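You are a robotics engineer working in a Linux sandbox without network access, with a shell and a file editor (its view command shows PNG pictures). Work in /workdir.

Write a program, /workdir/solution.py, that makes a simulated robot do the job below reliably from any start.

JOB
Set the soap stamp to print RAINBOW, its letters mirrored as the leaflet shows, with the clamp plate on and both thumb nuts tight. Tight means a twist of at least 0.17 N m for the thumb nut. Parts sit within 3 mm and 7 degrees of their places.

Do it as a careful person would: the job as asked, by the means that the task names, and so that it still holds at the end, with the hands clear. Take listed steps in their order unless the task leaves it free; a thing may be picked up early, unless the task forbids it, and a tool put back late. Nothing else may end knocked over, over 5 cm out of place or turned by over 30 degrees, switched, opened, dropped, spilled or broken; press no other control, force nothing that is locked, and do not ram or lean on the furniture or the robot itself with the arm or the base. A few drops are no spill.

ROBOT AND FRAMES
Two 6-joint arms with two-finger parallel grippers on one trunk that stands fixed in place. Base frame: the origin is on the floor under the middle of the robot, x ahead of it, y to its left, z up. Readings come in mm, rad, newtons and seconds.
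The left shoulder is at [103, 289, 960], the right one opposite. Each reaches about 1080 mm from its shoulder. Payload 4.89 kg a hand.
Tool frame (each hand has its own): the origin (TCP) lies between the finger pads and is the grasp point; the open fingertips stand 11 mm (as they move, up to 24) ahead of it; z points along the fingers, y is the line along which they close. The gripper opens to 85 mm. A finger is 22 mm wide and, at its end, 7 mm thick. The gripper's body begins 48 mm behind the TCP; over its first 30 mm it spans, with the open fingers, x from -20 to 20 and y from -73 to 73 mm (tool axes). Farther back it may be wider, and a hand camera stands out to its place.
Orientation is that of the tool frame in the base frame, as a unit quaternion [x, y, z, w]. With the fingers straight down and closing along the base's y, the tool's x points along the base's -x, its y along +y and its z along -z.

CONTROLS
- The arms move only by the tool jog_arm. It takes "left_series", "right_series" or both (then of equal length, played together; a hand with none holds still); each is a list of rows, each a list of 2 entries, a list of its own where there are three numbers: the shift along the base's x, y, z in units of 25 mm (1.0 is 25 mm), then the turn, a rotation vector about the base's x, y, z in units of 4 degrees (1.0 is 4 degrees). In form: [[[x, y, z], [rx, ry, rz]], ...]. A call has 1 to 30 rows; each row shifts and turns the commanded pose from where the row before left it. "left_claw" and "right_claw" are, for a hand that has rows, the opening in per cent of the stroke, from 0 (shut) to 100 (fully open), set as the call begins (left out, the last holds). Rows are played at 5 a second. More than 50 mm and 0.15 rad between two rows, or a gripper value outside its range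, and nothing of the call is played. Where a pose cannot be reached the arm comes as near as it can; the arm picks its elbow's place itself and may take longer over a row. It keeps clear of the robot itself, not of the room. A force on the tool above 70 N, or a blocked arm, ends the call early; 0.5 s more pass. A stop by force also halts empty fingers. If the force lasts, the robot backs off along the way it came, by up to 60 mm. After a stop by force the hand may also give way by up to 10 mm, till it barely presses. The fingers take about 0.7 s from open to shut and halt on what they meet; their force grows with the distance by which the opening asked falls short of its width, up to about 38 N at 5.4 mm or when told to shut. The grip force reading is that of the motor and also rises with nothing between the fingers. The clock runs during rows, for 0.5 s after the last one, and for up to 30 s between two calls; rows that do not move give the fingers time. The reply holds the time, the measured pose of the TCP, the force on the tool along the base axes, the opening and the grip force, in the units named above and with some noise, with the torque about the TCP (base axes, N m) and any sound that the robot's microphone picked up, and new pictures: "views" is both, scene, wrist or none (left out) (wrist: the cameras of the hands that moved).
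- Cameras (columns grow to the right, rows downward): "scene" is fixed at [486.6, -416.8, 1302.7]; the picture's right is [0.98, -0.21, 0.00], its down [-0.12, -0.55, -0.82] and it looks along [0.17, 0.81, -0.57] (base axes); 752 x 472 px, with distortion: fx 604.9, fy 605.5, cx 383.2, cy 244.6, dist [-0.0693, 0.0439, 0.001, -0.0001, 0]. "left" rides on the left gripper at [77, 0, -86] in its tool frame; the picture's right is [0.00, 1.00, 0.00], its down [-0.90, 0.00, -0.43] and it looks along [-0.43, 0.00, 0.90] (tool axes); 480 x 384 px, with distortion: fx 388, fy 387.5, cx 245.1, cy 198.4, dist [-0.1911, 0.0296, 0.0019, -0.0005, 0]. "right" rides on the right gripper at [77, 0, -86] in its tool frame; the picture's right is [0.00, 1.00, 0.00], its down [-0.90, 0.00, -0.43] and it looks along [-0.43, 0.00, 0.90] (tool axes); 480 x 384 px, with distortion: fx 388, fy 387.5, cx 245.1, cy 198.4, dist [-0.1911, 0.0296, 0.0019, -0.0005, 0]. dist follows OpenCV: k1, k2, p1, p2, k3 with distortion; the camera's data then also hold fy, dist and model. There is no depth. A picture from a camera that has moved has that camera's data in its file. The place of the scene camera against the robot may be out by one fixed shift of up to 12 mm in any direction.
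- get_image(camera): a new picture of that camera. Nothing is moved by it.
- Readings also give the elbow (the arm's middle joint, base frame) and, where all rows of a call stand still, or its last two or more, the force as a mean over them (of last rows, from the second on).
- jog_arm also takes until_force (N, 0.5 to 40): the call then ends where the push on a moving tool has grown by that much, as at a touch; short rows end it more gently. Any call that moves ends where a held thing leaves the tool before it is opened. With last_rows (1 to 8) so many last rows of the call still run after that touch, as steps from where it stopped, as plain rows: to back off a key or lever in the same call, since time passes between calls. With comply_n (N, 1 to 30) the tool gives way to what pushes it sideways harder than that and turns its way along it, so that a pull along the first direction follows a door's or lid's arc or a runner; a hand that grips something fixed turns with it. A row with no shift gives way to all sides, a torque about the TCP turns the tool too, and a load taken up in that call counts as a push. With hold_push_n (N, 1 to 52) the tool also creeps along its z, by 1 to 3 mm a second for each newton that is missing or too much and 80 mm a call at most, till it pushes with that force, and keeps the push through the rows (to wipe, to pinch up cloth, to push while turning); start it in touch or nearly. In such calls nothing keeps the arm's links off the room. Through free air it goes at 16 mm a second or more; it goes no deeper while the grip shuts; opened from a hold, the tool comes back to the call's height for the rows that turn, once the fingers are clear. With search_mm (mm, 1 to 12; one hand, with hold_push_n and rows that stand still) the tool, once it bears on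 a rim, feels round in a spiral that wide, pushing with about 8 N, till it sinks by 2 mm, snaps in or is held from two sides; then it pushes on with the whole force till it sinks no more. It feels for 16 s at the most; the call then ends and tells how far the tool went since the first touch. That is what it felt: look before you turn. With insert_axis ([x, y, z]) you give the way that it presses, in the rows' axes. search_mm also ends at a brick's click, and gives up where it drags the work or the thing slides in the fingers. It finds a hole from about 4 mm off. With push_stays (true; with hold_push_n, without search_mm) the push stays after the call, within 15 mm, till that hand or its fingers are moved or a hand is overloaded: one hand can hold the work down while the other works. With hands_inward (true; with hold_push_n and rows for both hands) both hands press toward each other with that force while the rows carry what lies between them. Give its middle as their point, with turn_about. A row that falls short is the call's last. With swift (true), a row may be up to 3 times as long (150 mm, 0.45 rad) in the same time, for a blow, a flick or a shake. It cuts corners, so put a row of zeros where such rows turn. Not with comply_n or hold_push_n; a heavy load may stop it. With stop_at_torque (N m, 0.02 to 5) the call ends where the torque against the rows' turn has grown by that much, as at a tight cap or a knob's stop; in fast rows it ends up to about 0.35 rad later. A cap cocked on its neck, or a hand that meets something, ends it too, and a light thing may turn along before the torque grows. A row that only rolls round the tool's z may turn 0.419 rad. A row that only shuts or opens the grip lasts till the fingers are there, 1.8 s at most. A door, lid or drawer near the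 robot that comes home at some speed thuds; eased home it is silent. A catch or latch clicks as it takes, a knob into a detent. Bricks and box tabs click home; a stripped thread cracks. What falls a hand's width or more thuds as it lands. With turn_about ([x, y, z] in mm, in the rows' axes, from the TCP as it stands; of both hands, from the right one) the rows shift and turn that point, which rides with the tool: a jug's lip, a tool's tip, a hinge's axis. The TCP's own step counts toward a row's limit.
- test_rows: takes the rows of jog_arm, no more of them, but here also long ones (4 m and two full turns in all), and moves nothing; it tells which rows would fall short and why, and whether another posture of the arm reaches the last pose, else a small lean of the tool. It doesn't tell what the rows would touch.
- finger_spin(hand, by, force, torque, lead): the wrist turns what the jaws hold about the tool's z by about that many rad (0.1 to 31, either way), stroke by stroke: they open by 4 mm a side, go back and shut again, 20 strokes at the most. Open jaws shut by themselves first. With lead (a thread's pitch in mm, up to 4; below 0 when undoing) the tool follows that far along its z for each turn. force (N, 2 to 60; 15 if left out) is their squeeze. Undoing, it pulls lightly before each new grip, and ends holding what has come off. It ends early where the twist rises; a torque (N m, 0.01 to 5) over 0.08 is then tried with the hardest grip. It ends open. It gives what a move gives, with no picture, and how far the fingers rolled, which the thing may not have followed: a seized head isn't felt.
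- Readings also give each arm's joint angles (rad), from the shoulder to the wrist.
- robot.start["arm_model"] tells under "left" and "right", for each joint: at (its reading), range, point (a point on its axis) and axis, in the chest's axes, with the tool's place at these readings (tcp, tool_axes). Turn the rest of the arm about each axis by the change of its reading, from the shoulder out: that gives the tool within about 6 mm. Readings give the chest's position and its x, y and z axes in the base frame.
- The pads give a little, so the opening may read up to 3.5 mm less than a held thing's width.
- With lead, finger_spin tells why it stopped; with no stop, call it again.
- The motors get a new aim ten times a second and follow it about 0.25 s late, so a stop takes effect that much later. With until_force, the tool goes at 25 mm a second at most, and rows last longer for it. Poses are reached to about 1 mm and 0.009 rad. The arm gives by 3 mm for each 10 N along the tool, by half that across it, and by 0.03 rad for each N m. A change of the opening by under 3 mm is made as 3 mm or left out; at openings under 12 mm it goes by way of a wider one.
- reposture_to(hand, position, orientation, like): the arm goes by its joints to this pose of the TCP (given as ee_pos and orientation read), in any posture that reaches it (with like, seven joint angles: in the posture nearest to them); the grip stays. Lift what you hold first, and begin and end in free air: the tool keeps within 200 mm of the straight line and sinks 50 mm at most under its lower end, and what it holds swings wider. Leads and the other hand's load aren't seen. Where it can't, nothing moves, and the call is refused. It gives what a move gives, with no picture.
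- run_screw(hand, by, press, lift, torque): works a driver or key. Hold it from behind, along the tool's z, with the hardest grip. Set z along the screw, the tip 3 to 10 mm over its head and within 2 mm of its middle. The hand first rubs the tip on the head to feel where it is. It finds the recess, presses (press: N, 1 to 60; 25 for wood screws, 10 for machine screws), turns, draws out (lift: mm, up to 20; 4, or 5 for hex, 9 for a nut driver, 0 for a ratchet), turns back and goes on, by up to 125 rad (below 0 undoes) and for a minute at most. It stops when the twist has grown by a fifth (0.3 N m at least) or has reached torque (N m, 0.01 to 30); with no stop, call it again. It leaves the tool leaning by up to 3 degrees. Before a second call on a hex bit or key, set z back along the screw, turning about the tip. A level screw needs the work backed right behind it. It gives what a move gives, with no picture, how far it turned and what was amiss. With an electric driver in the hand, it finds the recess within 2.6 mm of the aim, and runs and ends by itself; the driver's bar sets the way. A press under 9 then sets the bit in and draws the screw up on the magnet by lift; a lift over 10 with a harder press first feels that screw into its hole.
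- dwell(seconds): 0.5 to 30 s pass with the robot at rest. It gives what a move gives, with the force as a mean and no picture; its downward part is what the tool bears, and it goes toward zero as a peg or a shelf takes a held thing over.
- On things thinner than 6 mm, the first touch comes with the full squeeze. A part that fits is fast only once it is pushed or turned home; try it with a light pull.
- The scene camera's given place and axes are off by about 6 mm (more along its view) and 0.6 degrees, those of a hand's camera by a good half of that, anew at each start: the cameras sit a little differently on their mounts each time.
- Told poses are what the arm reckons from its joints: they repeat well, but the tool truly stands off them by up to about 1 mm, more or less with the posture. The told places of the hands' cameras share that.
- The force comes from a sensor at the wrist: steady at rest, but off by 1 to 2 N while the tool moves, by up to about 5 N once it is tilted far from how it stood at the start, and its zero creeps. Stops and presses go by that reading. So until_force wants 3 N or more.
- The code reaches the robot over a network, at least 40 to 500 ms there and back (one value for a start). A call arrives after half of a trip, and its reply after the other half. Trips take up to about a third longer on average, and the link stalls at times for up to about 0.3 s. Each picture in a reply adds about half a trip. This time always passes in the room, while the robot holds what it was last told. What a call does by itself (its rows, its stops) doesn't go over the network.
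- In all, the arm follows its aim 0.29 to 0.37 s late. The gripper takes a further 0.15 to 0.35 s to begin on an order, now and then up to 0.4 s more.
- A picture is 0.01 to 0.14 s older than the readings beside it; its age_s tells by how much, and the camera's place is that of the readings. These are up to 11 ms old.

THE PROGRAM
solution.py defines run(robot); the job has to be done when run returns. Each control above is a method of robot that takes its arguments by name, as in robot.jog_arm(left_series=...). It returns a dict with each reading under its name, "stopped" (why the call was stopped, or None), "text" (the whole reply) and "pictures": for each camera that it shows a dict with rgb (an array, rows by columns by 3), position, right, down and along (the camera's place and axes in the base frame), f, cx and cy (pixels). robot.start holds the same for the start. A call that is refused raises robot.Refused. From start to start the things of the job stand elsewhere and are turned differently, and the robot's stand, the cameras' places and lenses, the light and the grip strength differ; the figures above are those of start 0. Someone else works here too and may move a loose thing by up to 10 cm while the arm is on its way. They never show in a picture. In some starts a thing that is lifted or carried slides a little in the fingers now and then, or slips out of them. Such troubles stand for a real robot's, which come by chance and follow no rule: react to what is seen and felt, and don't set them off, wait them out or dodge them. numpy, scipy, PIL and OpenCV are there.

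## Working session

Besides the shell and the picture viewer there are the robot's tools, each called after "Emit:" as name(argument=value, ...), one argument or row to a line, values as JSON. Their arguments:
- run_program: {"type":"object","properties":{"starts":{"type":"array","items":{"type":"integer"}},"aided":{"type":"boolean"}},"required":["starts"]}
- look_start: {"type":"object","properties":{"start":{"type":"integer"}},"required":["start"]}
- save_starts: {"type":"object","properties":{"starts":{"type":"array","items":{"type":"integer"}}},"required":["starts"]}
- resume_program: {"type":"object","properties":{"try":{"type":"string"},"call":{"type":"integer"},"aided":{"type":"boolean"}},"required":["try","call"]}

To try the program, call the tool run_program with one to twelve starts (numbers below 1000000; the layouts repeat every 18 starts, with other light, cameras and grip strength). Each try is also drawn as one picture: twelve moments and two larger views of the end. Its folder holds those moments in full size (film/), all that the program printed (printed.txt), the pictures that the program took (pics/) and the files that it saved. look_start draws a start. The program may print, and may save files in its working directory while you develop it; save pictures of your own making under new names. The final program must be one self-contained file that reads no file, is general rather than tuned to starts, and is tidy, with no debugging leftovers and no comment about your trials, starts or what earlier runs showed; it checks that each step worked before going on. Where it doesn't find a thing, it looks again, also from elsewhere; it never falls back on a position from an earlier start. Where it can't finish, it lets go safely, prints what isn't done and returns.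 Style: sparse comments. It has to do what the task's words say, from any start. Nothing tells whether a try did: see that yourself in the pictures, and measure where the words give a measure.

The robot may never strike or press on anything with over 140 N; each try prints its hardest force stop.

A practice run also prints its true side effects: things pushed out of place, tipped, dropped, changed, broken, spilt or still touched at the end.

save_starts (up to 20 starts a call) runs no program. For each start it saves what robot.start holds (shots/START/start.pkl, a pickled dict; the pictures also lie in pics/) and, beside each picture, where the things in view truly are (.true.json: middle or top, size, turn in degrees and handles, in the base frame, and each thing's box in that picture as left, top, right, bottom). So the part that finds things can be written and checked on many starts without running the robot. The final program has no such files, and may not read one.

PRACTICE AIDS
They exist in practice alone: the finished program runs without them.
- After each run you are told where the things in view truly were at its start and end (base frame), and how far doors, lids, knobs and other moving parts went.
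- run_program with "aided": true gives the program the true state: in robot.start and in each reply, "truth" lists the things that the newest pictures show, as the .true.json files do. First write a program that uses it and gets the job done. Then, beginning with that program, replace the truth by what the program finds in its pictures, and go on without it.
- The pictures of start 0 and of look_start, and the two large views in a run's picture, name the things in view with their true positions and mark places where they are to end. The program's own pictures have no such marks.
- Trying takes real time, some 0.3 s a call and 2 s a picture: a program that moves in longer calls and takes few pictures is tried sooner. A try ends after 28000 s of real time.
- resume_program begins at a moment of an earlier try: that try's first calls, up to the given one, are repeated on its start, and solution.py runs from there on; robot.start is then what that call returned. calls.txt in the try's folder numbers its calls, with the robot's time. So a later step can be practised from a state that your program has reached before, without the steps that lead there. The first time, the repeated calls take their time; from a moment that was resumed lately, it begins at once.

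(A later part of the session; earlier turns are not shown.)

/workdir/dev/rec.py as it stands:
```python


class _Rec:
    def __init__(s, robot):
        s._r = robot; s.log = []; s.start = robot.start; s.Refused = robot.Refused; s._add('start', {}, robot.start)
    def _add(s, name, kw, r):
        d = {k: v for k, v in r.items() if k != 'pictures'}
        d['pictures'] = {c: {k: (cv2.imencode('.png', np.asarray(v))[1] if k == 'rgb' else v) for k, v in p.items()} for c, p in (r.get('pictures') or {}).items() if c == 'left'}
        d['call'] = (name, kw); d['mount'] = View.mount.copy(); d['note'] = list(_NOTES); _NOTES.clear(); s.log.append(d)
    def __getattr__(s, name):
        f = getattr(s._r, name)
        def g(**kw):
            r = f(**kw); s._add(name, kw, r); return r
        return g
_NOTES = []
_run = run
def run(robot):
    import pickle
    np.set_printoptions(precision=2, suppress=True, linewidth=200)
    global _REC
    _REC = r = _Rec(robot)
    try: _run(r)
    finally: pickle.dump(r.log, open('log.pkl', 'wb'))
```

```bash
cd /workdir && ls && ls src dev runs && wc -l src/*.py && cat build.sh
```

```text
__pycache__
build.sh
dev
pics
runs
shots
solution.py
src
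start0
tools_montage.py
view
dev:
base.py
base2.py
cal.pkl
collect.py
common.py
e1.py
e2.py
e3.py
e4.py
e5.py
e6.py
e7.py
geo.py
h1.py
k1.py
log004.pkl
m1.py
m2.py
m3.py
m4.py
par.pkl
rec.py
t1.py
t2.py
t3.py
t4.py
t5.py
t6.py
t7.py
truth.py

runs:
002_start1
003_start0
004_start0
005_start0
006_start0
007_start0
008_start0
009_start0
010_start17
011_start18
011_start19
011_start20
011_start21
011_start22
011_start23
011_start24
011_start25
011_start26
011_start27
011_start28
011_start29
012_start37

src:
a_geometry.py
b_camera.py
c_room.py
d_vision.py
e_arm.py
f_planner.py
g_scene.py
h_grasps.py
i_job.py
  214 src/a_geometry.py
   73 src/b_camera.py
   53 src/c_room.py
  274 src/d_vision.py
  150 src/e_arm.py
   72 src/f_planner.py
  116 src/g_scene.py
   51 src/h_grasps.py
  336 src/i_job.py
 1339 total
#!/bin/bash
# usage: build.sh [extra files]; "final" = no recorder
cd /workdir
if [ "$1" = final ]; then cat src/*.py | grep -v '#DBG' > solution.py; else cat src/*.py "$@" dev/rec.py > solution.py; fi
python3 -m py_compile solution.py && wc -l solution.py
```

```bash
cd /workdir && cat src/a_geometry.py src/b_camera.py src/c_room.py
```

```text
"""Sets the soap stamp to RAINBOW. The left arm does the work and finds all parts with its hand camera.

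Lengths are in mm, angles in degrees; poses are 4 x 4 matrices in the base frame.
"""
from functools import lru_cache
from itertools import count, product

import cv2
import numpy as np
from scipy.optimize import least_squares
from scipy.spatial.transform import Rotation

ROW = "WOBNIAR"
WIDTH = dict(W=21.0, O=16.9, B=13.4, N=15.0, I=9.4, A=16.1, R=14.3, P=12.4, E=11.6)
TABLE_HEIGHT = 740.0
POCKET_END, POCKET_FLOOR, RIM, STUD, STUD_TOP, PLATE_TOP = 54.5, 12.0, 20.0, 88.0, 37.0, 28.0
REST_HEIGHT = 14.0
UP = np.array([0.0, 0.0, 1.0])
NUMBERS = count()


class Trouble(Exception):
    """A step did not work and may be tried again."""


class GiveUp(Exception):
    """The job cannot be finished."""


# Poses

def shift(x=0.0, y=0.0, z=0.0):
    T = np.eye(4)
    T[:3, 3] = x, y, z
    return T


def turn(x=0.0, y=0.0, z=0.0):
    T = np.eye(4)
    T[:3, :3] = cv2.Rodrigues(np.radians([x, y, z]))[0]
    return T


def inv(T):
    out = np.eye(4)
    out[:3, :3] = T[:3, :3].T
    out[:3, 3] = -T[:3, 3] @ T[:3, :3]
    return out


def apply(T, points):
    return np.asarray(points, float) @ T[:3, :3].T + T[:3, 3]


def place(T):
    return T[:3, 3]


def rotvec(T):
    return Rotation.from_matrix(T[:3, :3]).as_rotvec(degrees=True)


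def yaw(T):
    return np.degrees(np.arctan2(T[1, 0], T[0, 0]))


def tilt(T):
    return np.degrees(np.arccos(np.clip(T[2, 2], -1, 1)))


def wrap(angle, period=360):
    return (angle + period / 2) % period - period / 2


def norm(v):
    return np.linalg.norm(v, axis=-1)


def distance(A, B):
    return norm(place(A) - place(B))


DOWN = turn(y=180)


# Shapes

def box(half_x, half_y, bottom, top, x=0.0, y=0.0):
    return [(x - half_x, y - half_y, bottom), (x + half_x, y + half_y, top)]


def corners(boxes):
    return np.array([c for lo, hi in boxes for c in product(*zip(lo, hi))], float)


def box_gap(points, boxes):
    """Lower bound of the distance from each point to the nearest box, negative inside."""
    p = points[:, None]
    return np.maximum(boxes[:, 0] - p, p - boxes[:, 1]).max(2).min(1)


def blocked(points, eye, boxes, grow):
    """Which points have a box between them and the eye."""
    ray = eye - points
    ray = np.where(abs(ray) < 1e-6, 1e-6, ray)[:, None]
    a = (boxes[:, 0] - grow - points[:, None]) / ray
    b = (boxes[:, 1] + grow - points[:, None]) / ray
    enter, leave = np.minimum(a, b).max(2), np.maximum(a, b).min(2)
    return ((enter < leave) & (leave > 0) & (enter < 1)).any(1)


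def loop(points):
    return list(zip(points, points[1:] + points[:1]))


def rectangle(half_x, half_y, z):
    return loop([(-half_x, -half_y, z), (half_x, -half_y, z), (half_x, half_y, z), (-half_x, half_y, z)])


def uprights(half_x, half_y, bottom, top):
    return [((x, y, bottom), (x, y, top)) for x in (-half_x, half_x) for y in (-half_y, half_y)]


def circle(radius, z, x=0.0, sides=12):
    radius /= np.cos(np.pi / sides)
    return loop([(x + radius * np.cos(a), radius * np.sin(a), z) for a in np.arange(sides) * 2 * np.pi / sides])


def edge_samples(edges, spacing):
    points, tangents = [], []
    for a, b in np.array(edges, float):
        length = norm(b - a)
        count = max(1, int((length - 1) / spacing))
        points += [a + (b - a) * (k + 0.5) / count for k in range(count)]
        tangents += [(b - a) / length] * count
    return np.array(points), np.array(tangents)


class Shape:
    """Visible edges, upright rods (x, radius, bottom, top) and the boxes that fill the solid."""

    def __init__(self, edges, boxes, rods=(), spacing=2.0):
        self.points, self.tangents = edge_samples(edges, spacing)
        self.boxes = np.array(boxes, float)
        self.rods = rods
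        self.hull = np.vstack([self.points[::2], corners(boxes)])
        self.radius = norm(self.hull).max()

    def outline(self, eye):
        points, tangents = [self.points], [self.tangents]
        for x, radius, bottom, top in self.rods:
            side = np.cross(eye - (x, 0, 0), UP)
            side *= radius / max(norm(side), 1e-6)
            for sign, z in product((-1, 1), np.arange(bottom + 1, top - 0.5, 1.5)):
                points.append([sign * side + (x, 0, z)])
                tangents.append([UP])
        return np.vstack(points), np.vstack(tangents)


def block_shape(width):
    w = width / 2
    edges = rectangle(w, 8.95, 34) + rectangle(w, 12, 0) + uprights(w, 8.95, 8, 34) + uprights(w, 12, 0, 8)
    edges += [((-w, y, 8), (w, y, 8)) for y in (-12, 12)]
    return Shape(edges, [box(w, 8.95, 0, 34), box(w, 12, 0, 8), box(w - 2, 7, 34, 36)])


SHAPES = {name: block_shape(width) for name, width in WIDTH.items()}
SHAPES["holder"] = Shape(
    rectangle(106, 23.6, RIM) + rectangle(POCKET_END, 12.85, RIM),
    [box(106, 23.6, 0, RIM)] + [box(2, 2, RIM, STUD_TOP, x) for x in (-STUD, STUD)],
    [(x, 2.95, RIM + 2, STUD_TOP) for x in (-STUD, STUD)], 2.5)
SHAPES["plate"] = Shape(
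    rectangle(104.2, 19.7, 8) + rectangle(55.4, 9.75, 8) + circle(3.6, 8, -STUD, 8) + circle(3.6, 8, STUD, 8),
    [box(104.2, 5, 0, 8, y=y) for y in (-14.7, 14.7)] + [box(24.4, 19.7, 0, 8, x) for x in (-79.8, 79.8)], (), 2.5)
SHAPES["nut"] = Shape(
    circle(12.05, 14, sides=28) + circle(3.3, 14, sides=14) + circle(12.05, 4, sides=28),
    [box(11.2, 4.8, 4, 14), box(4.8, 11.2, 4, 14), box(8.6, 8.6, 4, 14), box(5, 5, 0, 4)], [(0, 12.2, 4, 14)])
SHAPES["rest"] = Shape(
    rectangle(76, 8, REST_HEIGHT),
    [box(76, 8, 0, REST_HEIGHT)] + [box(6, 28, 0, REST_HEIGHT, x) for x in (-70, 70)], (), 4.0)


class Thing:
    def __init__(self, name, pose, seen_from=np.inf):
        self.name, self.pose, self.seen_from = name, pose, seen_from
        self.misses, self.seen_in, self.number = 0, None, next(NUMBERS)

    @property
    def shape(self):
        return SHAPES[self.name]

    @property
    def middle(self):
        return apply(self.pose, self.shape.boxes[0].mean(0) * UP)


def fingertip(opening):
    """How far the fingertips stand ahead of the TCP."""
    return 24 - 57.15 * (1 - np.sqrt(1 - (opening / 114.3 - 0.087) ** 2))


@lru_cache(None)
def finger_boxes(opening):
    tip, half = fingertip(opening), opening / 2
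    parts = [(11, 0, 7.5, 38, 0), (8, 7, 14, 45, 4), (12, 7, 36, 64, 39), (14, 20, 44, 85, 50)]
    return np.array([box(x, (b - a) / 2, tip - back, tip - front, y=side * (half + (a + b) / 2))
                     for x, a, b, back, front in parts for side in (-1, 1)])


@lru_cache(None)
def hand_boxes(opening):
    body = [box(22, opening / 4 + 54, -98, fingertip(opening) - 58), box(42, 45, -200, -76),
            box(36, 20, -126, -74, x=70), box(16, 20, -144, -84, x=-50)]
    return np.vstack([finger_boxes(opening), body])


# Pictures

class View:
    """One picture of the hand camera. All views share the correction of the camera's mount."""

    mount = np.eye(4)

    def __init__(self, picture, tool, opening):
        self.rgb = np.asarray(picture["rgb"], np.float32)
        self.tool, self.opening = tool, int(round(opening))
        self.focal = np.array([picture["f"], picture.get("fy", picture["f"])])
        self.centre = np.array([picture["cx"], picture["cy"]])
        self.dist = np.array(picture.get("dist", np.zeros(5)), float)
        u, _, vt = np.linalg.svd(np.array([picture["right"], picture["down"], picture["along"]]).T)
        self.told = shift(*picture["position"])
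        self.told[:3, :3] = u @ vt

    @property
    def pose(self):
        return self.told @ View.mount

    @property
    def eye(self):
        return place(self.pose)

    def project(self, points):
        q = apply(inv(self.pose), points)
        x, y = q[..., 0] / np.maximum(q[..., 2], 1), q[..., 1] / np.maximum(q[..., 2], 1)
        r = np.minimum(x * x + y * y, 1.5)
        k1, k2, p1, p2, k3 = self.dist
        gain = 1 + r * (k1 + r * (k2 + r * k3))
        u = x * gain + 2 * p1 * x * y + p2 * (r + 2 * x * x)
        v = y * gain + 2 * p2 * x * y + p1 * (r + 2 * y * y)
        return np.stack([u, v], -1) * self.focal + self.centre

    def inside(self, uv, border=5):
        return ((uv > border) & (uv < np.array(self.rgb.shape[1::-1]) - 1 - border)).all(-1)

    def sees(self, points, border=5):
        back = inv(self.tool)
        hidden = blocked(apply(back, points), apply(back, self.eye), finger_boxes(self.opening), 0.3)
        return self.inside(self.project(points), border) & ~hidden

    def sample(self, uv, image=None):
        flat = uv.reshape(len(uv), -1, 2).astype(np.float32)
        out = cv2.remap(self.rgb if image is None else image, flat, None, cv2.INTER_LINEAR,
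                        borderMode=cv2.BORDER_REPLICATE)
        return out.reshape(uv.shape[:-1] + out.shape[2:])

    def free_mask(self):
        """1 where the picture does not show the fingers."""
        mask = np.ones(self.rgb.shape[:2], np.uint8)
        for part in finger_boxes(self.opening):
            outline = cv2.convexHull(self.project(apply(self.tool, corners([part]))).astype(np.int32))
            cv2.fillConvexPoly(mask, outline, 0)
        return cv2.erode(mask, np.ones((9, 9), np.uint8))

    def flatten(self, points):
        """The colours at a grid of points, and which of them are in sight."""
        uv = self.project(points)
        return self.sample(uv), self.inside(uv, 1) & (self.sample(uv, self.free_mask()) > 0)


def grid(T, half_x, half_y, step):
    x, y = np.meshgrid(np.arange(-half_x, half_x + 1e-6, step), np.arange(-half_y, half_y + 1e-6, step),
                       indexing="ij")
    return apply(T, np.stack([x, y, 0 * x], -1))


def warmth(rgb):
    return np.log((rgb[..., 0] + 8) / (rgb[..., 2] + 8))


# The room

def table_tone(view):
    """The warmth of the table top: the coolest colour that fills a good part of the picture."""
    values = cv2.GaussianBlur(warmth(view.rgb), (0, 0), 1.5)[view.free_mask() > 0]
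    levels = np.arange(-1, 1, 0.01)
    share = np.array([np.mean(abs(values - level) < 0.04) for level in levels])
    first = levels[np.argmax(share > min(0.05, share.max() / 2))]
    return float(np.median(values[abs(values - first - 0.04) < 0.08]))


class Room:
    """The table's top and edges. The wall stands at its left edge and the leaflet leans back at its far side."""

    def __init__(self, view):
        self.top, self.tone = TABLE_HEIGHT, table_tone(view)
        self.measure([view])

    def measure(self, views):
        cells = grid(shift(750, 300, self.top), 540, 600, 3)
        seen, cool = np.zeros((2,) + cells.shape[:2], np.float32)
        for view in views:
            rgb, valid = view.flatten(cells)
            seen += valid
            cool += valid & (cv2.blur(warmth(rgb), (3, 3)) < self.tone + 0.14)
        mask = cv2.morphologyEx((cool > 0.4 * seen).astype(np.uint8), cv2.MORPH_OPEN, np.ones((7, 7), np.uint8))
        count, labels, stats, _ = cv2.connectedComponentsWithStats(mask)
        if count < 2:
            raise GiveUp("the table is not in sight")
        table = labels == 1 + np.argmax(stats[1:, cv2.CC_STAT_AREA])
        x, y = cells[:, 0, 0], cells[0, :, 1]
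        columns = np.flatnonzero(table.sum(0) > 10)
        self.right, self.left = y[columns[0]], y[columns[-1]]
        self.front = np.median(x[table.argmax(0)[columns]])
        far = x[::-1][table[::-1].argmax(0)[columns]]
        lines = product(np.arange(-0.45, 0.46, 0.015), np.arange(far.min(), far.max(), 2))
        self.slant, self.back = max(lines, key=lambda l: np.sum(abs(far - l[1] - l[0] * (y[columns] - self.left + 300)) < 5))

    def behind(self, points):
        """How far points lie beyond the leaflet's foot."""
        return points[..., 0] - self.back - self.slant * (points[..., 1] - self.left + 300)

    def holds(self, points, margin=0.0):
        x, y = points[..., 0], points[..., 1]
        return (np.minimum.reduce([x - self.front, self.left - y, y - self.right]) > margin) & (self.behind(points) < -max(margin, 0))

    def gap(self, points):
        y, height = points[:, 1], points[:, 2] - self.top
        beside = np.minimum(np.maximum(y - self.right + 20, height - 25), np.maximum(y - self.right + 75, height - 130))
        leaflet = 0.8 * (0.7 * height - self.behind(points)) - 6
        return min(height.min(), (self.left - y).min(), leaflet.min(), beside.min())
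```

```bash
cd /workdir && cat src/d_vision.py
```

```text
# Fitting a shape's edges to pictures

FLAT = (5, 5, 0.001, 0.001, 0.001, 10)
LOOSE = (5, 5, 5, 10, 10, 10)
AROUND = [shift(x, y) for x, y in ((0, 0), (2, 0), (-2, 0), (0, 2), (0, -2))]


def hidden(points, view, thing, others, grow):
    """Which points of a thing lie behind another thing."""
    behind = np.zeros(len(points), bool)
    for other in others:
        if other is not thing and distance(other.pose, thing.pose) < other.shape.radius + thing.shape.radius + 80:
            back = inv(other.pose)
            behind |= blocked(apply(back, points), apply(back, view.eye), other.shape.boxes, grow)
    return behind


def match_edges(view, thing, others, reach):
    """For the thing's edge points in sight: the points, the pixel gradient across the edge, and where the edge shows."""
    eye = apply(inv(thing.pose), view.eye)
    points, tangents = thing.shape.outline(eye)
    keep = ~blocked(points, eye, thing.shape.boxes, -0.25)
    points, tangents = apply(thing.pose, points[keep]), tangents[keep] @ thing.pose[:3, :3].T
    keep = view.sees(points) & ~hidden(points, view, thing, others, -0.3)
    uv = view.project(points)
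    jacobian = np.stack([view.project(points + 0.1 * axis) - uv for axis in np.eye(3)], -1) / 0.1
    along = np.einsum("nij,nj->ni", jacobian, tangents)
    keep &= norm(along) > 0.3 * view.focal[0] / norm(points - view.eye)
    if not keep.any():
        return np.zeros((0, 3)), np.zeros((0, 3)), np.zeros(0)
    points, uv, jacobian, along = points[keep], uv[keep], jacobian[keep], along[keep] / norm(along[keep])[:, None]
    across = along[:, ::-1] * (-1, 1)
    steps = np.arange(-reach - 1.25, reach + 1.3, 0.5)
    taps = uv[:, None, None] + across[:, None, None] * steps[:, None, None]
    profile = view.sample(taps + along[:, None, None] * np.arange(-1.5, 2)[:, None]).mean(2)
    strength, steps = norm(profile[:, 3:] - profile[:, :-3]), (steps[3:] + steps[:-3]) / 2
    before, middle, after = strength[:, :-2], strength[:, 1:-1], strength[:, 2:]
    peaks = np.where((middle >= before) & (middle > after) & (middle > 8), np.sqrt(middle), 0)
    pick = np.arange(len(points)), np.argmax(peaks * np.exp(-(steps[1:-1] / reach) ** 2), 1)
    offset = steps[1:-1][pick[1]] + 0.25 * (before - after)[pick] / np.minimum(before - 2 * middle + after, -1e-6)[pick]
    return points, np.einsum("ni,nij->nj", across, jacobian), np.where(peaks[pick] > 0, offset, np.nan)


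def support(view, thing, others=()):
    """The share of the thing's edge points in sight that lie on an edge of the picture, and their number."""
    offset = match_edges(view, thing, others, 2)[2]
    return float(np.nansum(np.exp(-(offset / 1.0) ** 2)) / max(len(offset), 1)), len(offset)


def twist_rows(points, gradient, frame):
    return np.hstack([gradient @ frame[:3, :3], np.radians(np.cross(points - place(frame), gradient)) @ frame[:3, :3]])


def solve(rows, offsets, spread, so_far, scale):
    prior, step = np.diag(1 / np.square(spread)), np.zeros(len(spread))
    for _ in range(8):
        weight = 1 / (1 + ((rows @ step - offsets) / scale) ** 2)
        step = np.linalg.solve(rows.T @ (rows * weight[:, None]) + prior, rows.T @ (weight * offsets) - prior @ so_far)
    return step


def nudge(frame, step):
    return frame @ shift(*step[:3]) @ turn(*step[3:]) @ inv(frame)


def fit(thing, views, others=(), spread=FLAT, axes=np.eye(4), reaches=(4, 2.5, 2, 1.5)):
    """Moves the thing till its edges match; spread is how far it may shift along and turn about the given axes."""
    total = np.zeros(6)
    for reach in reaches:
        frame = axes.copy()
        frame[:3, 3] = thing.middle
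        points, gradient, offsets = map(np.concatenate, zip(*[match_edges(v, thing, others, reach) for v in views]))
        found = np.isfinite(offsets)
        step = solve(twist_rows(points[found], gradient[found], frame), offsets[found], spread, total, reach / 4)
        thing.pose = nudge(frame, step) @ thing.pose
        total += step


def fit_near(thing, views, others, shifts, **options):
    """Fits from several starting poses and keeps the one that matches best. Returns its support."""
    results, start = [], thing.pose
    for change in shifts:
        thing.pose = start @ change
        fit(thing, views, others, **options)
        shares, counts = np.transpose([support(view, thing, others) for view in views])
        results.append((shares @ counts / (counts.sum() + 5), thing.pose))
    share, thing.pose = max(results, key=lambda result: result[0])
    return share


def calibrate(sightings):
    """Sets the camera's mount so that all sightings of a thing agree. Returns the table's height."""
    things, told, rays, heights = map(np.array, zip(*sightings))
    sigma = norm(rays) / 900
    mean = (things[:, None] == things) / sigma ** 2
    mean /= mean.sum(1, keepdims=True)

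    def residuals(p):
        T = told @ nudge(np.eye(4), p[:6])
        ray = np.einsum("nij,nj->ni", T[:, :3, :3], rays)
        spots = T[:, :2, 3] + ray[:, :2] * ((TABLE_HEIGHT + p[6] + heights - T[:, 2, 3]) / ray[:, 2])[:, None]
        return np.r_[((spots - mean @ spots) / sigma[:, None]).ravel(), p / (2.5, 2.5, 6, 0.4, 0.4, 0.4, 0.5)]

    p = least_squares(residuals, np.zeros(7), loss="soft_l1").x
    View.mount = nudge(np.eye(4), p[:6])
    calibrate.dbg = p, np.median(abs(residuals(p)[:-7] * np.repeat(sigma, 2))) #DBG
    return TABLE_HEIGHT + p[6]


# Finding things

def arc(x, y, radius_x, radius_y, start, end):
    return [(x + radius_x * np.cos(a), y + radius_y * np.sin(a)) for a in np.radians(np.linspace(start, end, 17))]


# The middle lines of the strokes of each mirrored letter, seen from above.
STROKES = dict(
    W=[[(-7.7, 7), (-3.7, -5), (0, 6), (3.7, -5), (7.7, 7)]],
    O=[arc(0, 0, 5.7, 5.7, 0, 360)],
    B=[[(3.7, -7), (3.7, 7)], [(3.7, 5.8)] + arc(0, 3.1, 2.4, 2.7, 90, 270) + [(3.7, 0.4)],
       arc(-0.6, -2.7, 3.2, 3.1, 90, 270) + [(3.7, -5.8)]],
    N=[[(-4.8, 7), (-4.8, -5.5), (4.8, 5.5), (4.8, -7)]],
    I=[[(0, -7), (0, 7)]],
    A=[[(-5.1, -7), (0, 5.5), (5.1, -7)], [(-3, -1.9), (3, -1.9)]],
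    R=[[(4.3, -7), (4.3, 7)], [(4.3, 5.8)] + arc(1.7, 2.9, 2.9, 2.9, 90, 270) + [(4.3, 0)], [(1.5, -0.5), (-3.5, -7)]],
    P=[[(3.5, -7), (3.5, 7)], [(3.5, 5.8)] + arc(0, 2.9, 3, 2.9, 90, 270) + [(3.5, 0)]],
    E=[[(2.8, -7), (2.8, 7)]] + [[(2.8, y), (-2.9, y)] for y in (-5.8, 0, 5.8)])
GLYPH_HEIGHT, GLYPH_STEP, GLYPH_HALF, GLYPH_PLAY = 35.0, 0.6, 18, 4


def glyph_ink(name, points):
    """1 on the letter and 0 beside it, at points of the block's frame."""
    gap = np.full(points.shape[:-1], np.inf)
    for stroke in STROKES[name]:
        for a, b in zip(np.array(stroke, float), np.array(stroke[1:], float)):
            t = np.clip((points[..., :2] - a) @ (b - a) / ((b - a) @ (b - a)), 0, 1)
            gap = np.minimum(gap, norm(points[..., :2] - a - t[..., None] * (b - a)))
    return 1 / (1 + np.exp(np.maximum(gap - 1.5, abs(points[..., 1]) - 7.2) / 0.35))


@lru_cache(None)
def glyph_templates():
    labels, inks, faces = list(product(STROKES, range(0, 360, 5))), [], []
    for name, angle in labels:
        points = grid(turn(z=-angle), GLYPH_HALF * GLYPH_STEP, GLYPH_HALF * GLYPH_STEP, GLYPH_STEP).reshape(-1, 3)
        inks.append(glyph_ink(name, points))
        faces.append((abs(points[:, 0]) < WIDTH[name] / 2 - 0.4) & (abs(points[:, 1]) < 8.6))
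    disc = np.tile(norm(points) < 11.5, (len(labels), 1))
    return labels, np.array(inks, np.float32), np.array(faces, np.float32), disc.astype(np.float32)


def correlation(patches, inks, masks):
    """Of each patch with each template, inside that template's mask."""
    patches = patches - patches.mean(1, keepdims=True)
    count = masks.sum(1)
    inks = (inks - ((inks * masks).sum(1) / count)[:, None]) * masks
    variance = np.square(patches) @ masks.T - np.square(patches @ masks.T) / count
    return patches @ inks.T / np.sqrt(np.maximum(variance, 1e-6)) / norm(inks)


def purple(rgb):
    return np.log((rgb[..., 0] + 8) ** 0.6 * (rgb[..., 2] + 8) ** 0.4 / (rgb[..., 1] + 8))


def read_glyph(view, frame):
    """The likeliest letters around the origin of a frame in the letters' plane: (score, name, pose of the block)."""
    labels, inks, faces, disc = glyph_templates()
    half, size = (GLYPH_HALF + GLYPH_PLAY) * GLYPH_STEP, 2 * GLYPH_HALF + 1
    rgb = view.sample(view.project(grid(frame, half, half, GLYPH_STEP)))
    hue, dark = [np.lib.stride_tricks.sliding_window_view(image, (size, size)).reshape(-1, size * size)
                 for image in (purple(rgb), -rgb[..., 1])]
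    scores = (correlation(hue, inks, disc) + correlation(dark, inks, faces)) / 2
    best, found = scores.max(0), []
    for k in np.argsort(-best):
        name, angle = labels[k]
        if best[k] < best.max() - 0.08:
            break
        period = 180 if name in "ONI" else 360
        if all(other != name or abs(wrap(angle - yaw(inv(frame) @ T), period)) > 17 for _, other, T in found):
            x, y = (np.array(divmod(scores[:, k].argmax(), 2 * GLYPH_PLAY + 1)) - GLYPH_PLAY) * GLYPH_STEP
            found.append((float(best[k]), name, frame @ shift(x, y, -GLYPH_HEIGHT) @ turn(z=angle)))
    return found[:10]


def table_map(view, room, height, step):
    """The view laid flat at a height over the table: points, colours, and where the table is in sight."""
    points = grid(shift(room.front + 190, room.left - 300, room.top + height), 215, 320, step)
    rgb, valid = view.flatten(points)
    return points, rgb, valid & room.holds(points, -20)


def in_sight(view, thing, others, radius=10):
    """Whether the top of a small thing shows whole and from not too low."""
    top = np.r_[thing.middle[:2], apply(thing.pose, thing.shape.hull)[:, 2].max()]
    ray = view.eye - top
    return (ray[2] > 0.64 * norm(ray) and view.sees(top + np.array(circle(radius, 0))[:, 0]).all()
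            and not hidden(top[None], view, thing, others, radius - 10)[0])


def find_blocks(view, room, others):
    points, rgb, valid = table_map(view, room, GLYPH_HEIGHT, 1.0)
    hue = purple(rgb) * valid
    ink = np.clip(cv2.GaussianBlur(hue, (0, 0), 1) - cv2.blur(hue, (41, 41)) / (cv2.blur(1.0 * valid, (41, 41)) + 1e-6), 0, 1)
    ink *= valid & (abs(warmth(rgb) - room.tone) < 0.55)
    _, _, stats, _ = cv2.connectedComponentsWithStats(
        cv2.morphologyEx((ink > 0.09).astype(np.uint8), cv2.MORPH_CLOSE, np.ones((5, 5), np.uint8)))
    found = []
    for left, top, width, height, area in stats[1:]:
        if not 20 < area < 420 or max(width, height) > 30:
            continue
        centre = points[top, left] + ((height - 1) / 2, (width - 1) / 2, 0)
        if not in_sight(view, Thing("I", shift(*centre[:2], room.top)), others):
            continue
        options = []
        for score, name, pose in read_glyph(view, shift(*centre)):
            if score > 0.58:
                block = Thing(name, pose, norm(view.eye - centre))
                fit(block, [view], others, (1.5, 1.5, 0.001, 0.001, 0.001, 6), reaches=(2.5, 2, 1.5))
                options.append((score, support(view, block, others)[0], block))
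        if options:
            score, share, block = max(options, key=lambda o: o[0] + 0.4 * o[1])
            block.dbg = score, share, options #DBG
            if score > 0.62 and share > 0.42:
                found.append(block)
    return found


def find_nuts(view, room, others):
    points, rgb, valid = table_map(view, room, 11, 1.0)
    brass = np.clip(np.maximum((warmth(rgb) - room.tone - 0.3) / 0.4, (rgb[..., 1] - 200) / 40), 0, 1)
    radius = norm(grid(np.eye(4), 20, 20, 1.0))
    kernel = 1.0 * ((radius > 4.5) & (radius < 12)) - 0.5 * ((radius > 14) & (radius < 20))
    response = cv2.filter2D(((2 * brass - 1) * valid).astype(np.float32), -1, kernel / abs(kernel).sum())
    found = []
    for at in np.argwhere((response > 0.45) & (response == cv2.dilate(response, np.ones((21, 21))))):
        nut = Thing("nut", shift(*points[tuple(at)][:2], room.top))
        nut.seen_from = norm(view.eye - nut.middle)
        if in_sight(view, nut, others) and all(distance(nut.pose, other.pose) > 15 for other in found):
            share = fit_near(nut, [view], others, AROUND, spread=(3, 3, 0.001, 0.001, 0.001, 0.001))
            hole, face = [np.median(view.sample(view.project(apply(nut.pose, circle(r, 14))))[..., 0]) for r in (1.5, 7)]
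            nut.dbg = share, hole / face #DBG
            if share > 0.4 and hole < 0.6 * face:
                found.append(nut)
    return found


def find_bar(name, views, room, height):
    """Where the holder or the plate lies, roughly."""
    total, seen = 0, 0
    for view in views:
        points, rgb, valid = table_map(view, room, height, 2.0)
        cast = warmth(rgb) - room.tone
        if name == "plate":
            match = np.clip(-cast / 0.6, 0, 1)
        else:
            glare = rgb[..., 1] / np.median(rgb[..., 1][valid]) - 1.3 if valid.any() else 0
            match = np.clip(np.maximum(cast / 0.2, glare / 0.3), 0, 1)
        total, seen = total + (2 * match - 1) * valid, seen + valid
    evidence = (total / np.maximum(seen, 1) - 0.3 * (seen == 0)).astype(np.float32)
    half_x, half_y = SHAPES[name].hull.max(0)[:2]
    best = (-np.inf, None)
    for angle in np.arange(-180, 0, 2.0):
        local = abs(grid(turn(z=-angle), 120, 120, 2.0))
        beyond = np.maximum(local[..., 0] - half_x, local[..., 1] - half_y)
        kernel = np.where(beyond < 0, 1.0, -1.0 * (beyond < 12))
        if name == "plate":
            kernel[(local[..., 0] < 55) & (local[..., 1] < 10)] = 0
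        response = cv2.filter2D(evidence, -1, kernel / abs(kernel).sum(), borderType=cv2.BORDER_CONSTANT)
        at = np.unravel_index(response.argmax(), response.shape)
        if response[at] > best[0]:
            best = (response[at], shift(*points[at][:2], room.top) @ turn(z=angle))
    return best
```

```bash
cd /workdir && cat src/e_arm.py src/f_planner.py
```

```text
# The arm

STILL = [[0.0, 0.0, 0.0], [0.0, 0.0, 0.0]]


def row(step, rotation=(0, 0, 0)):
    return [[float(s) / 25 for s in step], [float(r) / 4 for r in rotation]]


def attitude(heading, lean=(0, 0)):
    """The hand pointing down, turned to a heading and then leant by a rotation vector about x and y."""
    return turn(*lean) @ turn(z=heading) @ DOWN


class Arm:
    def __init__(self, robot):
        self.robot, self.reading = robot, robot.start
        model = robot.start["arm_model"]["left"]
        point = np.array(model["point"], float) + robot.start["chest position"]
        tcp = np.array(model["tcp"], float) + robot.start["chest position"]
        across, along = np.array(model["axis"][1]), np.array(model["tool_axes"][2])
        self.base = point[0]
        self.hand_length = (tcp - point[5]) @ along
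        self.wrist_length = norm(tcp - self.hand_length * along - point[5])
        self.offset = (self.base - point[5]) @ across
        self.wrist_offset = (point[4] - point[5]) @ across
        self.reach = norm(np.cross(point[3] - point[1], across)) + norm(np.cross(point[4] - point[3], across))
        self.roll_limit = np.degrees(model["range"][6][1]) - 6

    @property
    def pose(self):
        T = shift(*self.reading["left_ee_pos"])
        T[:3, :3] = Rotation.from_quat(self.reading["left_orientation"]).as_matrix()
        return T

    @property
    def opening(self):
        return float(self.reading["left_grip_width"])

    @property
    def force(self):
        return np.array(self.reading.get("left_mean force", self.reading["left_contact_force"]), float)

    def bearing(self, T):
        """The direction of the arm's plane."""
        x, y, _ = place(T) - self.hand_length * T[:3, 2] - self.base
        return np.arctan2(y, x) + np.arcsin(min(1, self.offset / np.hypot(x, y)))

    def wrist(self, T):
        """The middles of the wrist's joints, and the slack that is left to the arm's limits."""
        angle, along = self.bearing(T), T[:3, 2]
        across = np.array([-np.sin(angle), np.cos(angle), 0])
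        link = np.cross(along, across)
        bend = norm(link)
        link /= max(bend, 1e-6)
        last = place(T) - self.hand_length * along
        middle = last - self.wrist_length * link
        first = middle + self.wrist_offset * across
        roll = np.degrees(np.arccos(np.clip(-T[:3, 0] @ link, -1, 1)))
        stretch = norm(first - self.base)
        slack = min(self.reach - 12 - stretch, stretch - 230, self.roll_limit - roll, 100 * (bend - 0.45))
        return np.array([first, middle, last]), slack

    def split(self, T):
        """Heading and lean of a pose; the heading is counted so that the wrist never passes its stop."""
        axis = np.cross(-UP, T[:3, 2])
        lean = axis[:2] / max(norm(axis), 1e-9) * (180 - tilt(T))
        bearing = np.degrees(self.bearing(T))
        return bearing + wrap(yaw(inv(turn(*lean)) @ T @ DOWN) - bearing), lean

    def between(self, A, B, step=36.0, angle=7.5):
        """The poses of an even motion from A to B, without A."""
        (heading, lean), (heading_to, lean_to) = self.split(A), self.split(B)
        swing = np.hypot(heading_to - heading, norm(lean_to - lean))
        count = max(1, int(np.ceil(max(distance(A, B) / step, swing / angle))))
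        return [shift(*(place(A) + t * (place(B) - place(A))))
                @ attitude(heading + t * (heading_to - heading), lean + t * (lean_to - lean))
                for t in np.arange(1, count + 1) / count]

    def jog(self, rows, opening=None, **options):
        """Plays the rows; tells why the call was stopped, if it was."""
        if opening is not None:
            options["left_claw"] = float(np.clip(opening / 85 * 100, 0, 100))
        self.reading = self.robot.jog_arm(left_series=rows, **options)
        return self.reading["stopped"]

    def follow(self, poses, opening=None, picture=False):
        starts = [self.pose] + poses[:-1]
        rows = [row(place(B) - place(A), rotvec(B @ inv(A))) for A, B in zip(starts, poses)]
        rows += [STILL] * (2 if picture else 1)
        for first in range(0, len(rows), 30):
            views = "wrist" if picture and first + 30 >= len(rows) else "none"
            stopped = self.jog(rows[first:first + 30], opening if first == 0 else None, views=views)
            if stopped:
                raise Trouble(f"a move was stopped: {stopped}")

    def view(self):
        if "left" not in (self.reading.get("pictures") or {}):
            self.reading = {**self.reading, "pictures": self.robot.get_image(camera="left")["pictures"]}
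        return View(self.reading["pictures"]["left"], self.pose, self.opening)

    def feel(self, stops, force, step):
        """Moves through the poses in steps of that size till it touches something; tells whether it did."""
        poses = [self.pose]
        for T in stops:
            poses += self.between(poses[-1], T, step, 4)
        rows = [row(place(B) - place(A), rotvec(B @ inv(A))) for A, B in zip(poses, poses[1:])]
        return self.push(rows, force)

    def push(self, rows, force):
        for first in range(0, len(rows), 28):
            stopped = self.jog(rows[first:first + 28] + [STILL] * 2, until_force=force)
            if stopped and "as was asked" not in stopped:
                raise Trouble(f"a move was stopped: {stopped}")
            if stopped:
                return True
        return False

    def lower(self, depth, force=4.0, step=1.5):
        count = max(1, int(np.ceil(depth / step)))
        return self.push([row(-UP * round(depth) / count)] * count, force)

    def settle(self, goal, point, weights, tolerance, tilts=(-0.5, 0, 0.5)):
        """Brings a point of the tool frame to where the goal has it.

        The arm aims in whole mm and half degrees, so small tilts make up the rest, and each correction
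        ends with a short drop, which loads the joints as the way down will. weights: 2 x 2, on the level error.
        """
        target = apply(goal, point)
        for _ in range(5):
            now = self.pose
            error, twist = target - apply(now, point), rotvec(goal @ inv(now))
            if norm(weights @ error[:2]) < tolerance and abs(error[2]) < 1 and abs(twist[2]) < 0.4 and norm(twist) < 1.3:
                return
            options = []
            for extra in product(tilts, tilts, [0]):
                rotation = np.round(2 * twist) / 2 + extra
                step = target - place(now) - apply(turn(*rotation), now[:3, :3] @ point)
                cost = norm(weights @ (step - np.round(step))[:2]) ** 2 + 0.05 * norm(rotation - twist) ** 2
                options.append((cost, np.round(step), rotation))
            _, step, rotation = min(options, key=lambda option: option[0])
            if self.jog([row(step + 3 * UP, rotation), STILL, row(-3 * UP), STILL]):
                raise Trouble(f"a move was stopped: {self.reading['stopped']}")

    def set_opening(self, opening):
        self.jog([STILL], opening)
        if abs(self.opening - opening) > 2 and self.reading["left_gripper_force"] < 25:
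            self.jog([STILL] * 3)


# Planning

CAMERA = np.array([77.0, 0.0, -86.0])
LEANS = [(0.0, 0.0)] + [(size * np.cos(a), size * np.sin(a)) for size in (12, 24) for a in np.arange(8) * np.pi / 4]


@lru_cache(None)
def hand_corners(opening):
    return corners(hand_boxes(opening))


class Planner:
    """Keeps the hand, its load and the wrist clear of the room and of the known things."""

    def __init__(self, arm, room, things):
        self.arm, self.room, self.things = arm, room, things

    def clearance(self, tool, opening, load=None, skip=()):
        """Room to spare at a pose, negative where it is too tight. load: points of a held thing in the tool frame."""
        wrist, slack = self.arm.wrist(tool)
        opening = int(round(opening))
        points = apply(tool, hand_corners(opening))
        gap = min(slack, self.room.gap(wrist) - 58, self.room.gap(points) - 0.5)
        if gap < -30:
            return gap
        if load is not None:
            points = np.vstack([points, apply(tool, load)])
            gap = min(gap, self.room.gap(points[-len(load):]) + 1)
        low, high = points.min(0) - 10, points.max(0) + 10
        back = inv(tool)
        for thing in self.things:
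            hull = apply(thing.pose, thing.shape.hull)
            if thing in skip or (hull.min(0) > high).any() or (hull.max(0) < low).any():
                continue
            gap = min(gap, box_gap(apply(back, hull), hand_boxes(opening)).min() - 2,
                      box_gap(apply(inv(thing.pose), points), thing.shape.boxes).min() - 2)
        return gap

    def free(self, tool, opening, load=None, skip=()):
        return self.clearance(tool, opening, load, skip) >= 0

    def hub(self, heading=0.0):
        return shift(self.room.front + 90, self.room.left - 340, self.room.top + 150) @ attitude(heading)

    def route(self, goal, opening, load=None):
        """Poses that lead from where the hand is to the goal: straight, over a higher way, or by the table's middle."""
        start = self.arm.pose
        ways = [[]]
        for height in (100, 150):
            ways.append([shift(z=max(0, self.room.top + height - T[2, 3])) @ T for T in (start, goal)])
        headings = [self.arm.split(T)[0] for T in (start, goal)]
        ways += [[ways[1][0], self.hub(headings[0]), self.hub(headings[1]), ways[1][1]],
                 [self.hub(headings[0]), self.hub(headings[1])]]
        least = min(0, self.clearance(start, opening, load) - 1)
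        for way in ways:
            stops = [start] + way + [goal]
            legs = [(A, B) for A, B in zip(stops, stops[1:]) if abs(A - B).max() > 1e-6] or [(start, goal)]
            if all(self.clearance(T, opening, load) >= least for A, B in legs for T in self.arm.between(A, B, 10, 5)):
                return [T for A, B in legs for T in self.arm.between(A, B)]
        raise Trouble("no free way for the hand")

    def viewpoint(self, target, span, heading, lean=(0, 0), opening=85):
        """A free pose near the wished attitude whose camera sees the target from that distance."""
        sight = CAMERA + span * np.array([-np.sin(np.radians(20)), 0, np.cos(np.radians(20))])
        options = sorted(product(range(-180, 180, 30), LEANS), key=lambda o: abs(o[0]) / 4 + norm(o[1]))
        for swing, extra in options:
            T = shift(*target) @ attitude(heading + swing, np.add(lean, extra)) @ shift(*-sight)
            if self.clearance(T, opening) > 5:
                return T
        return None
```

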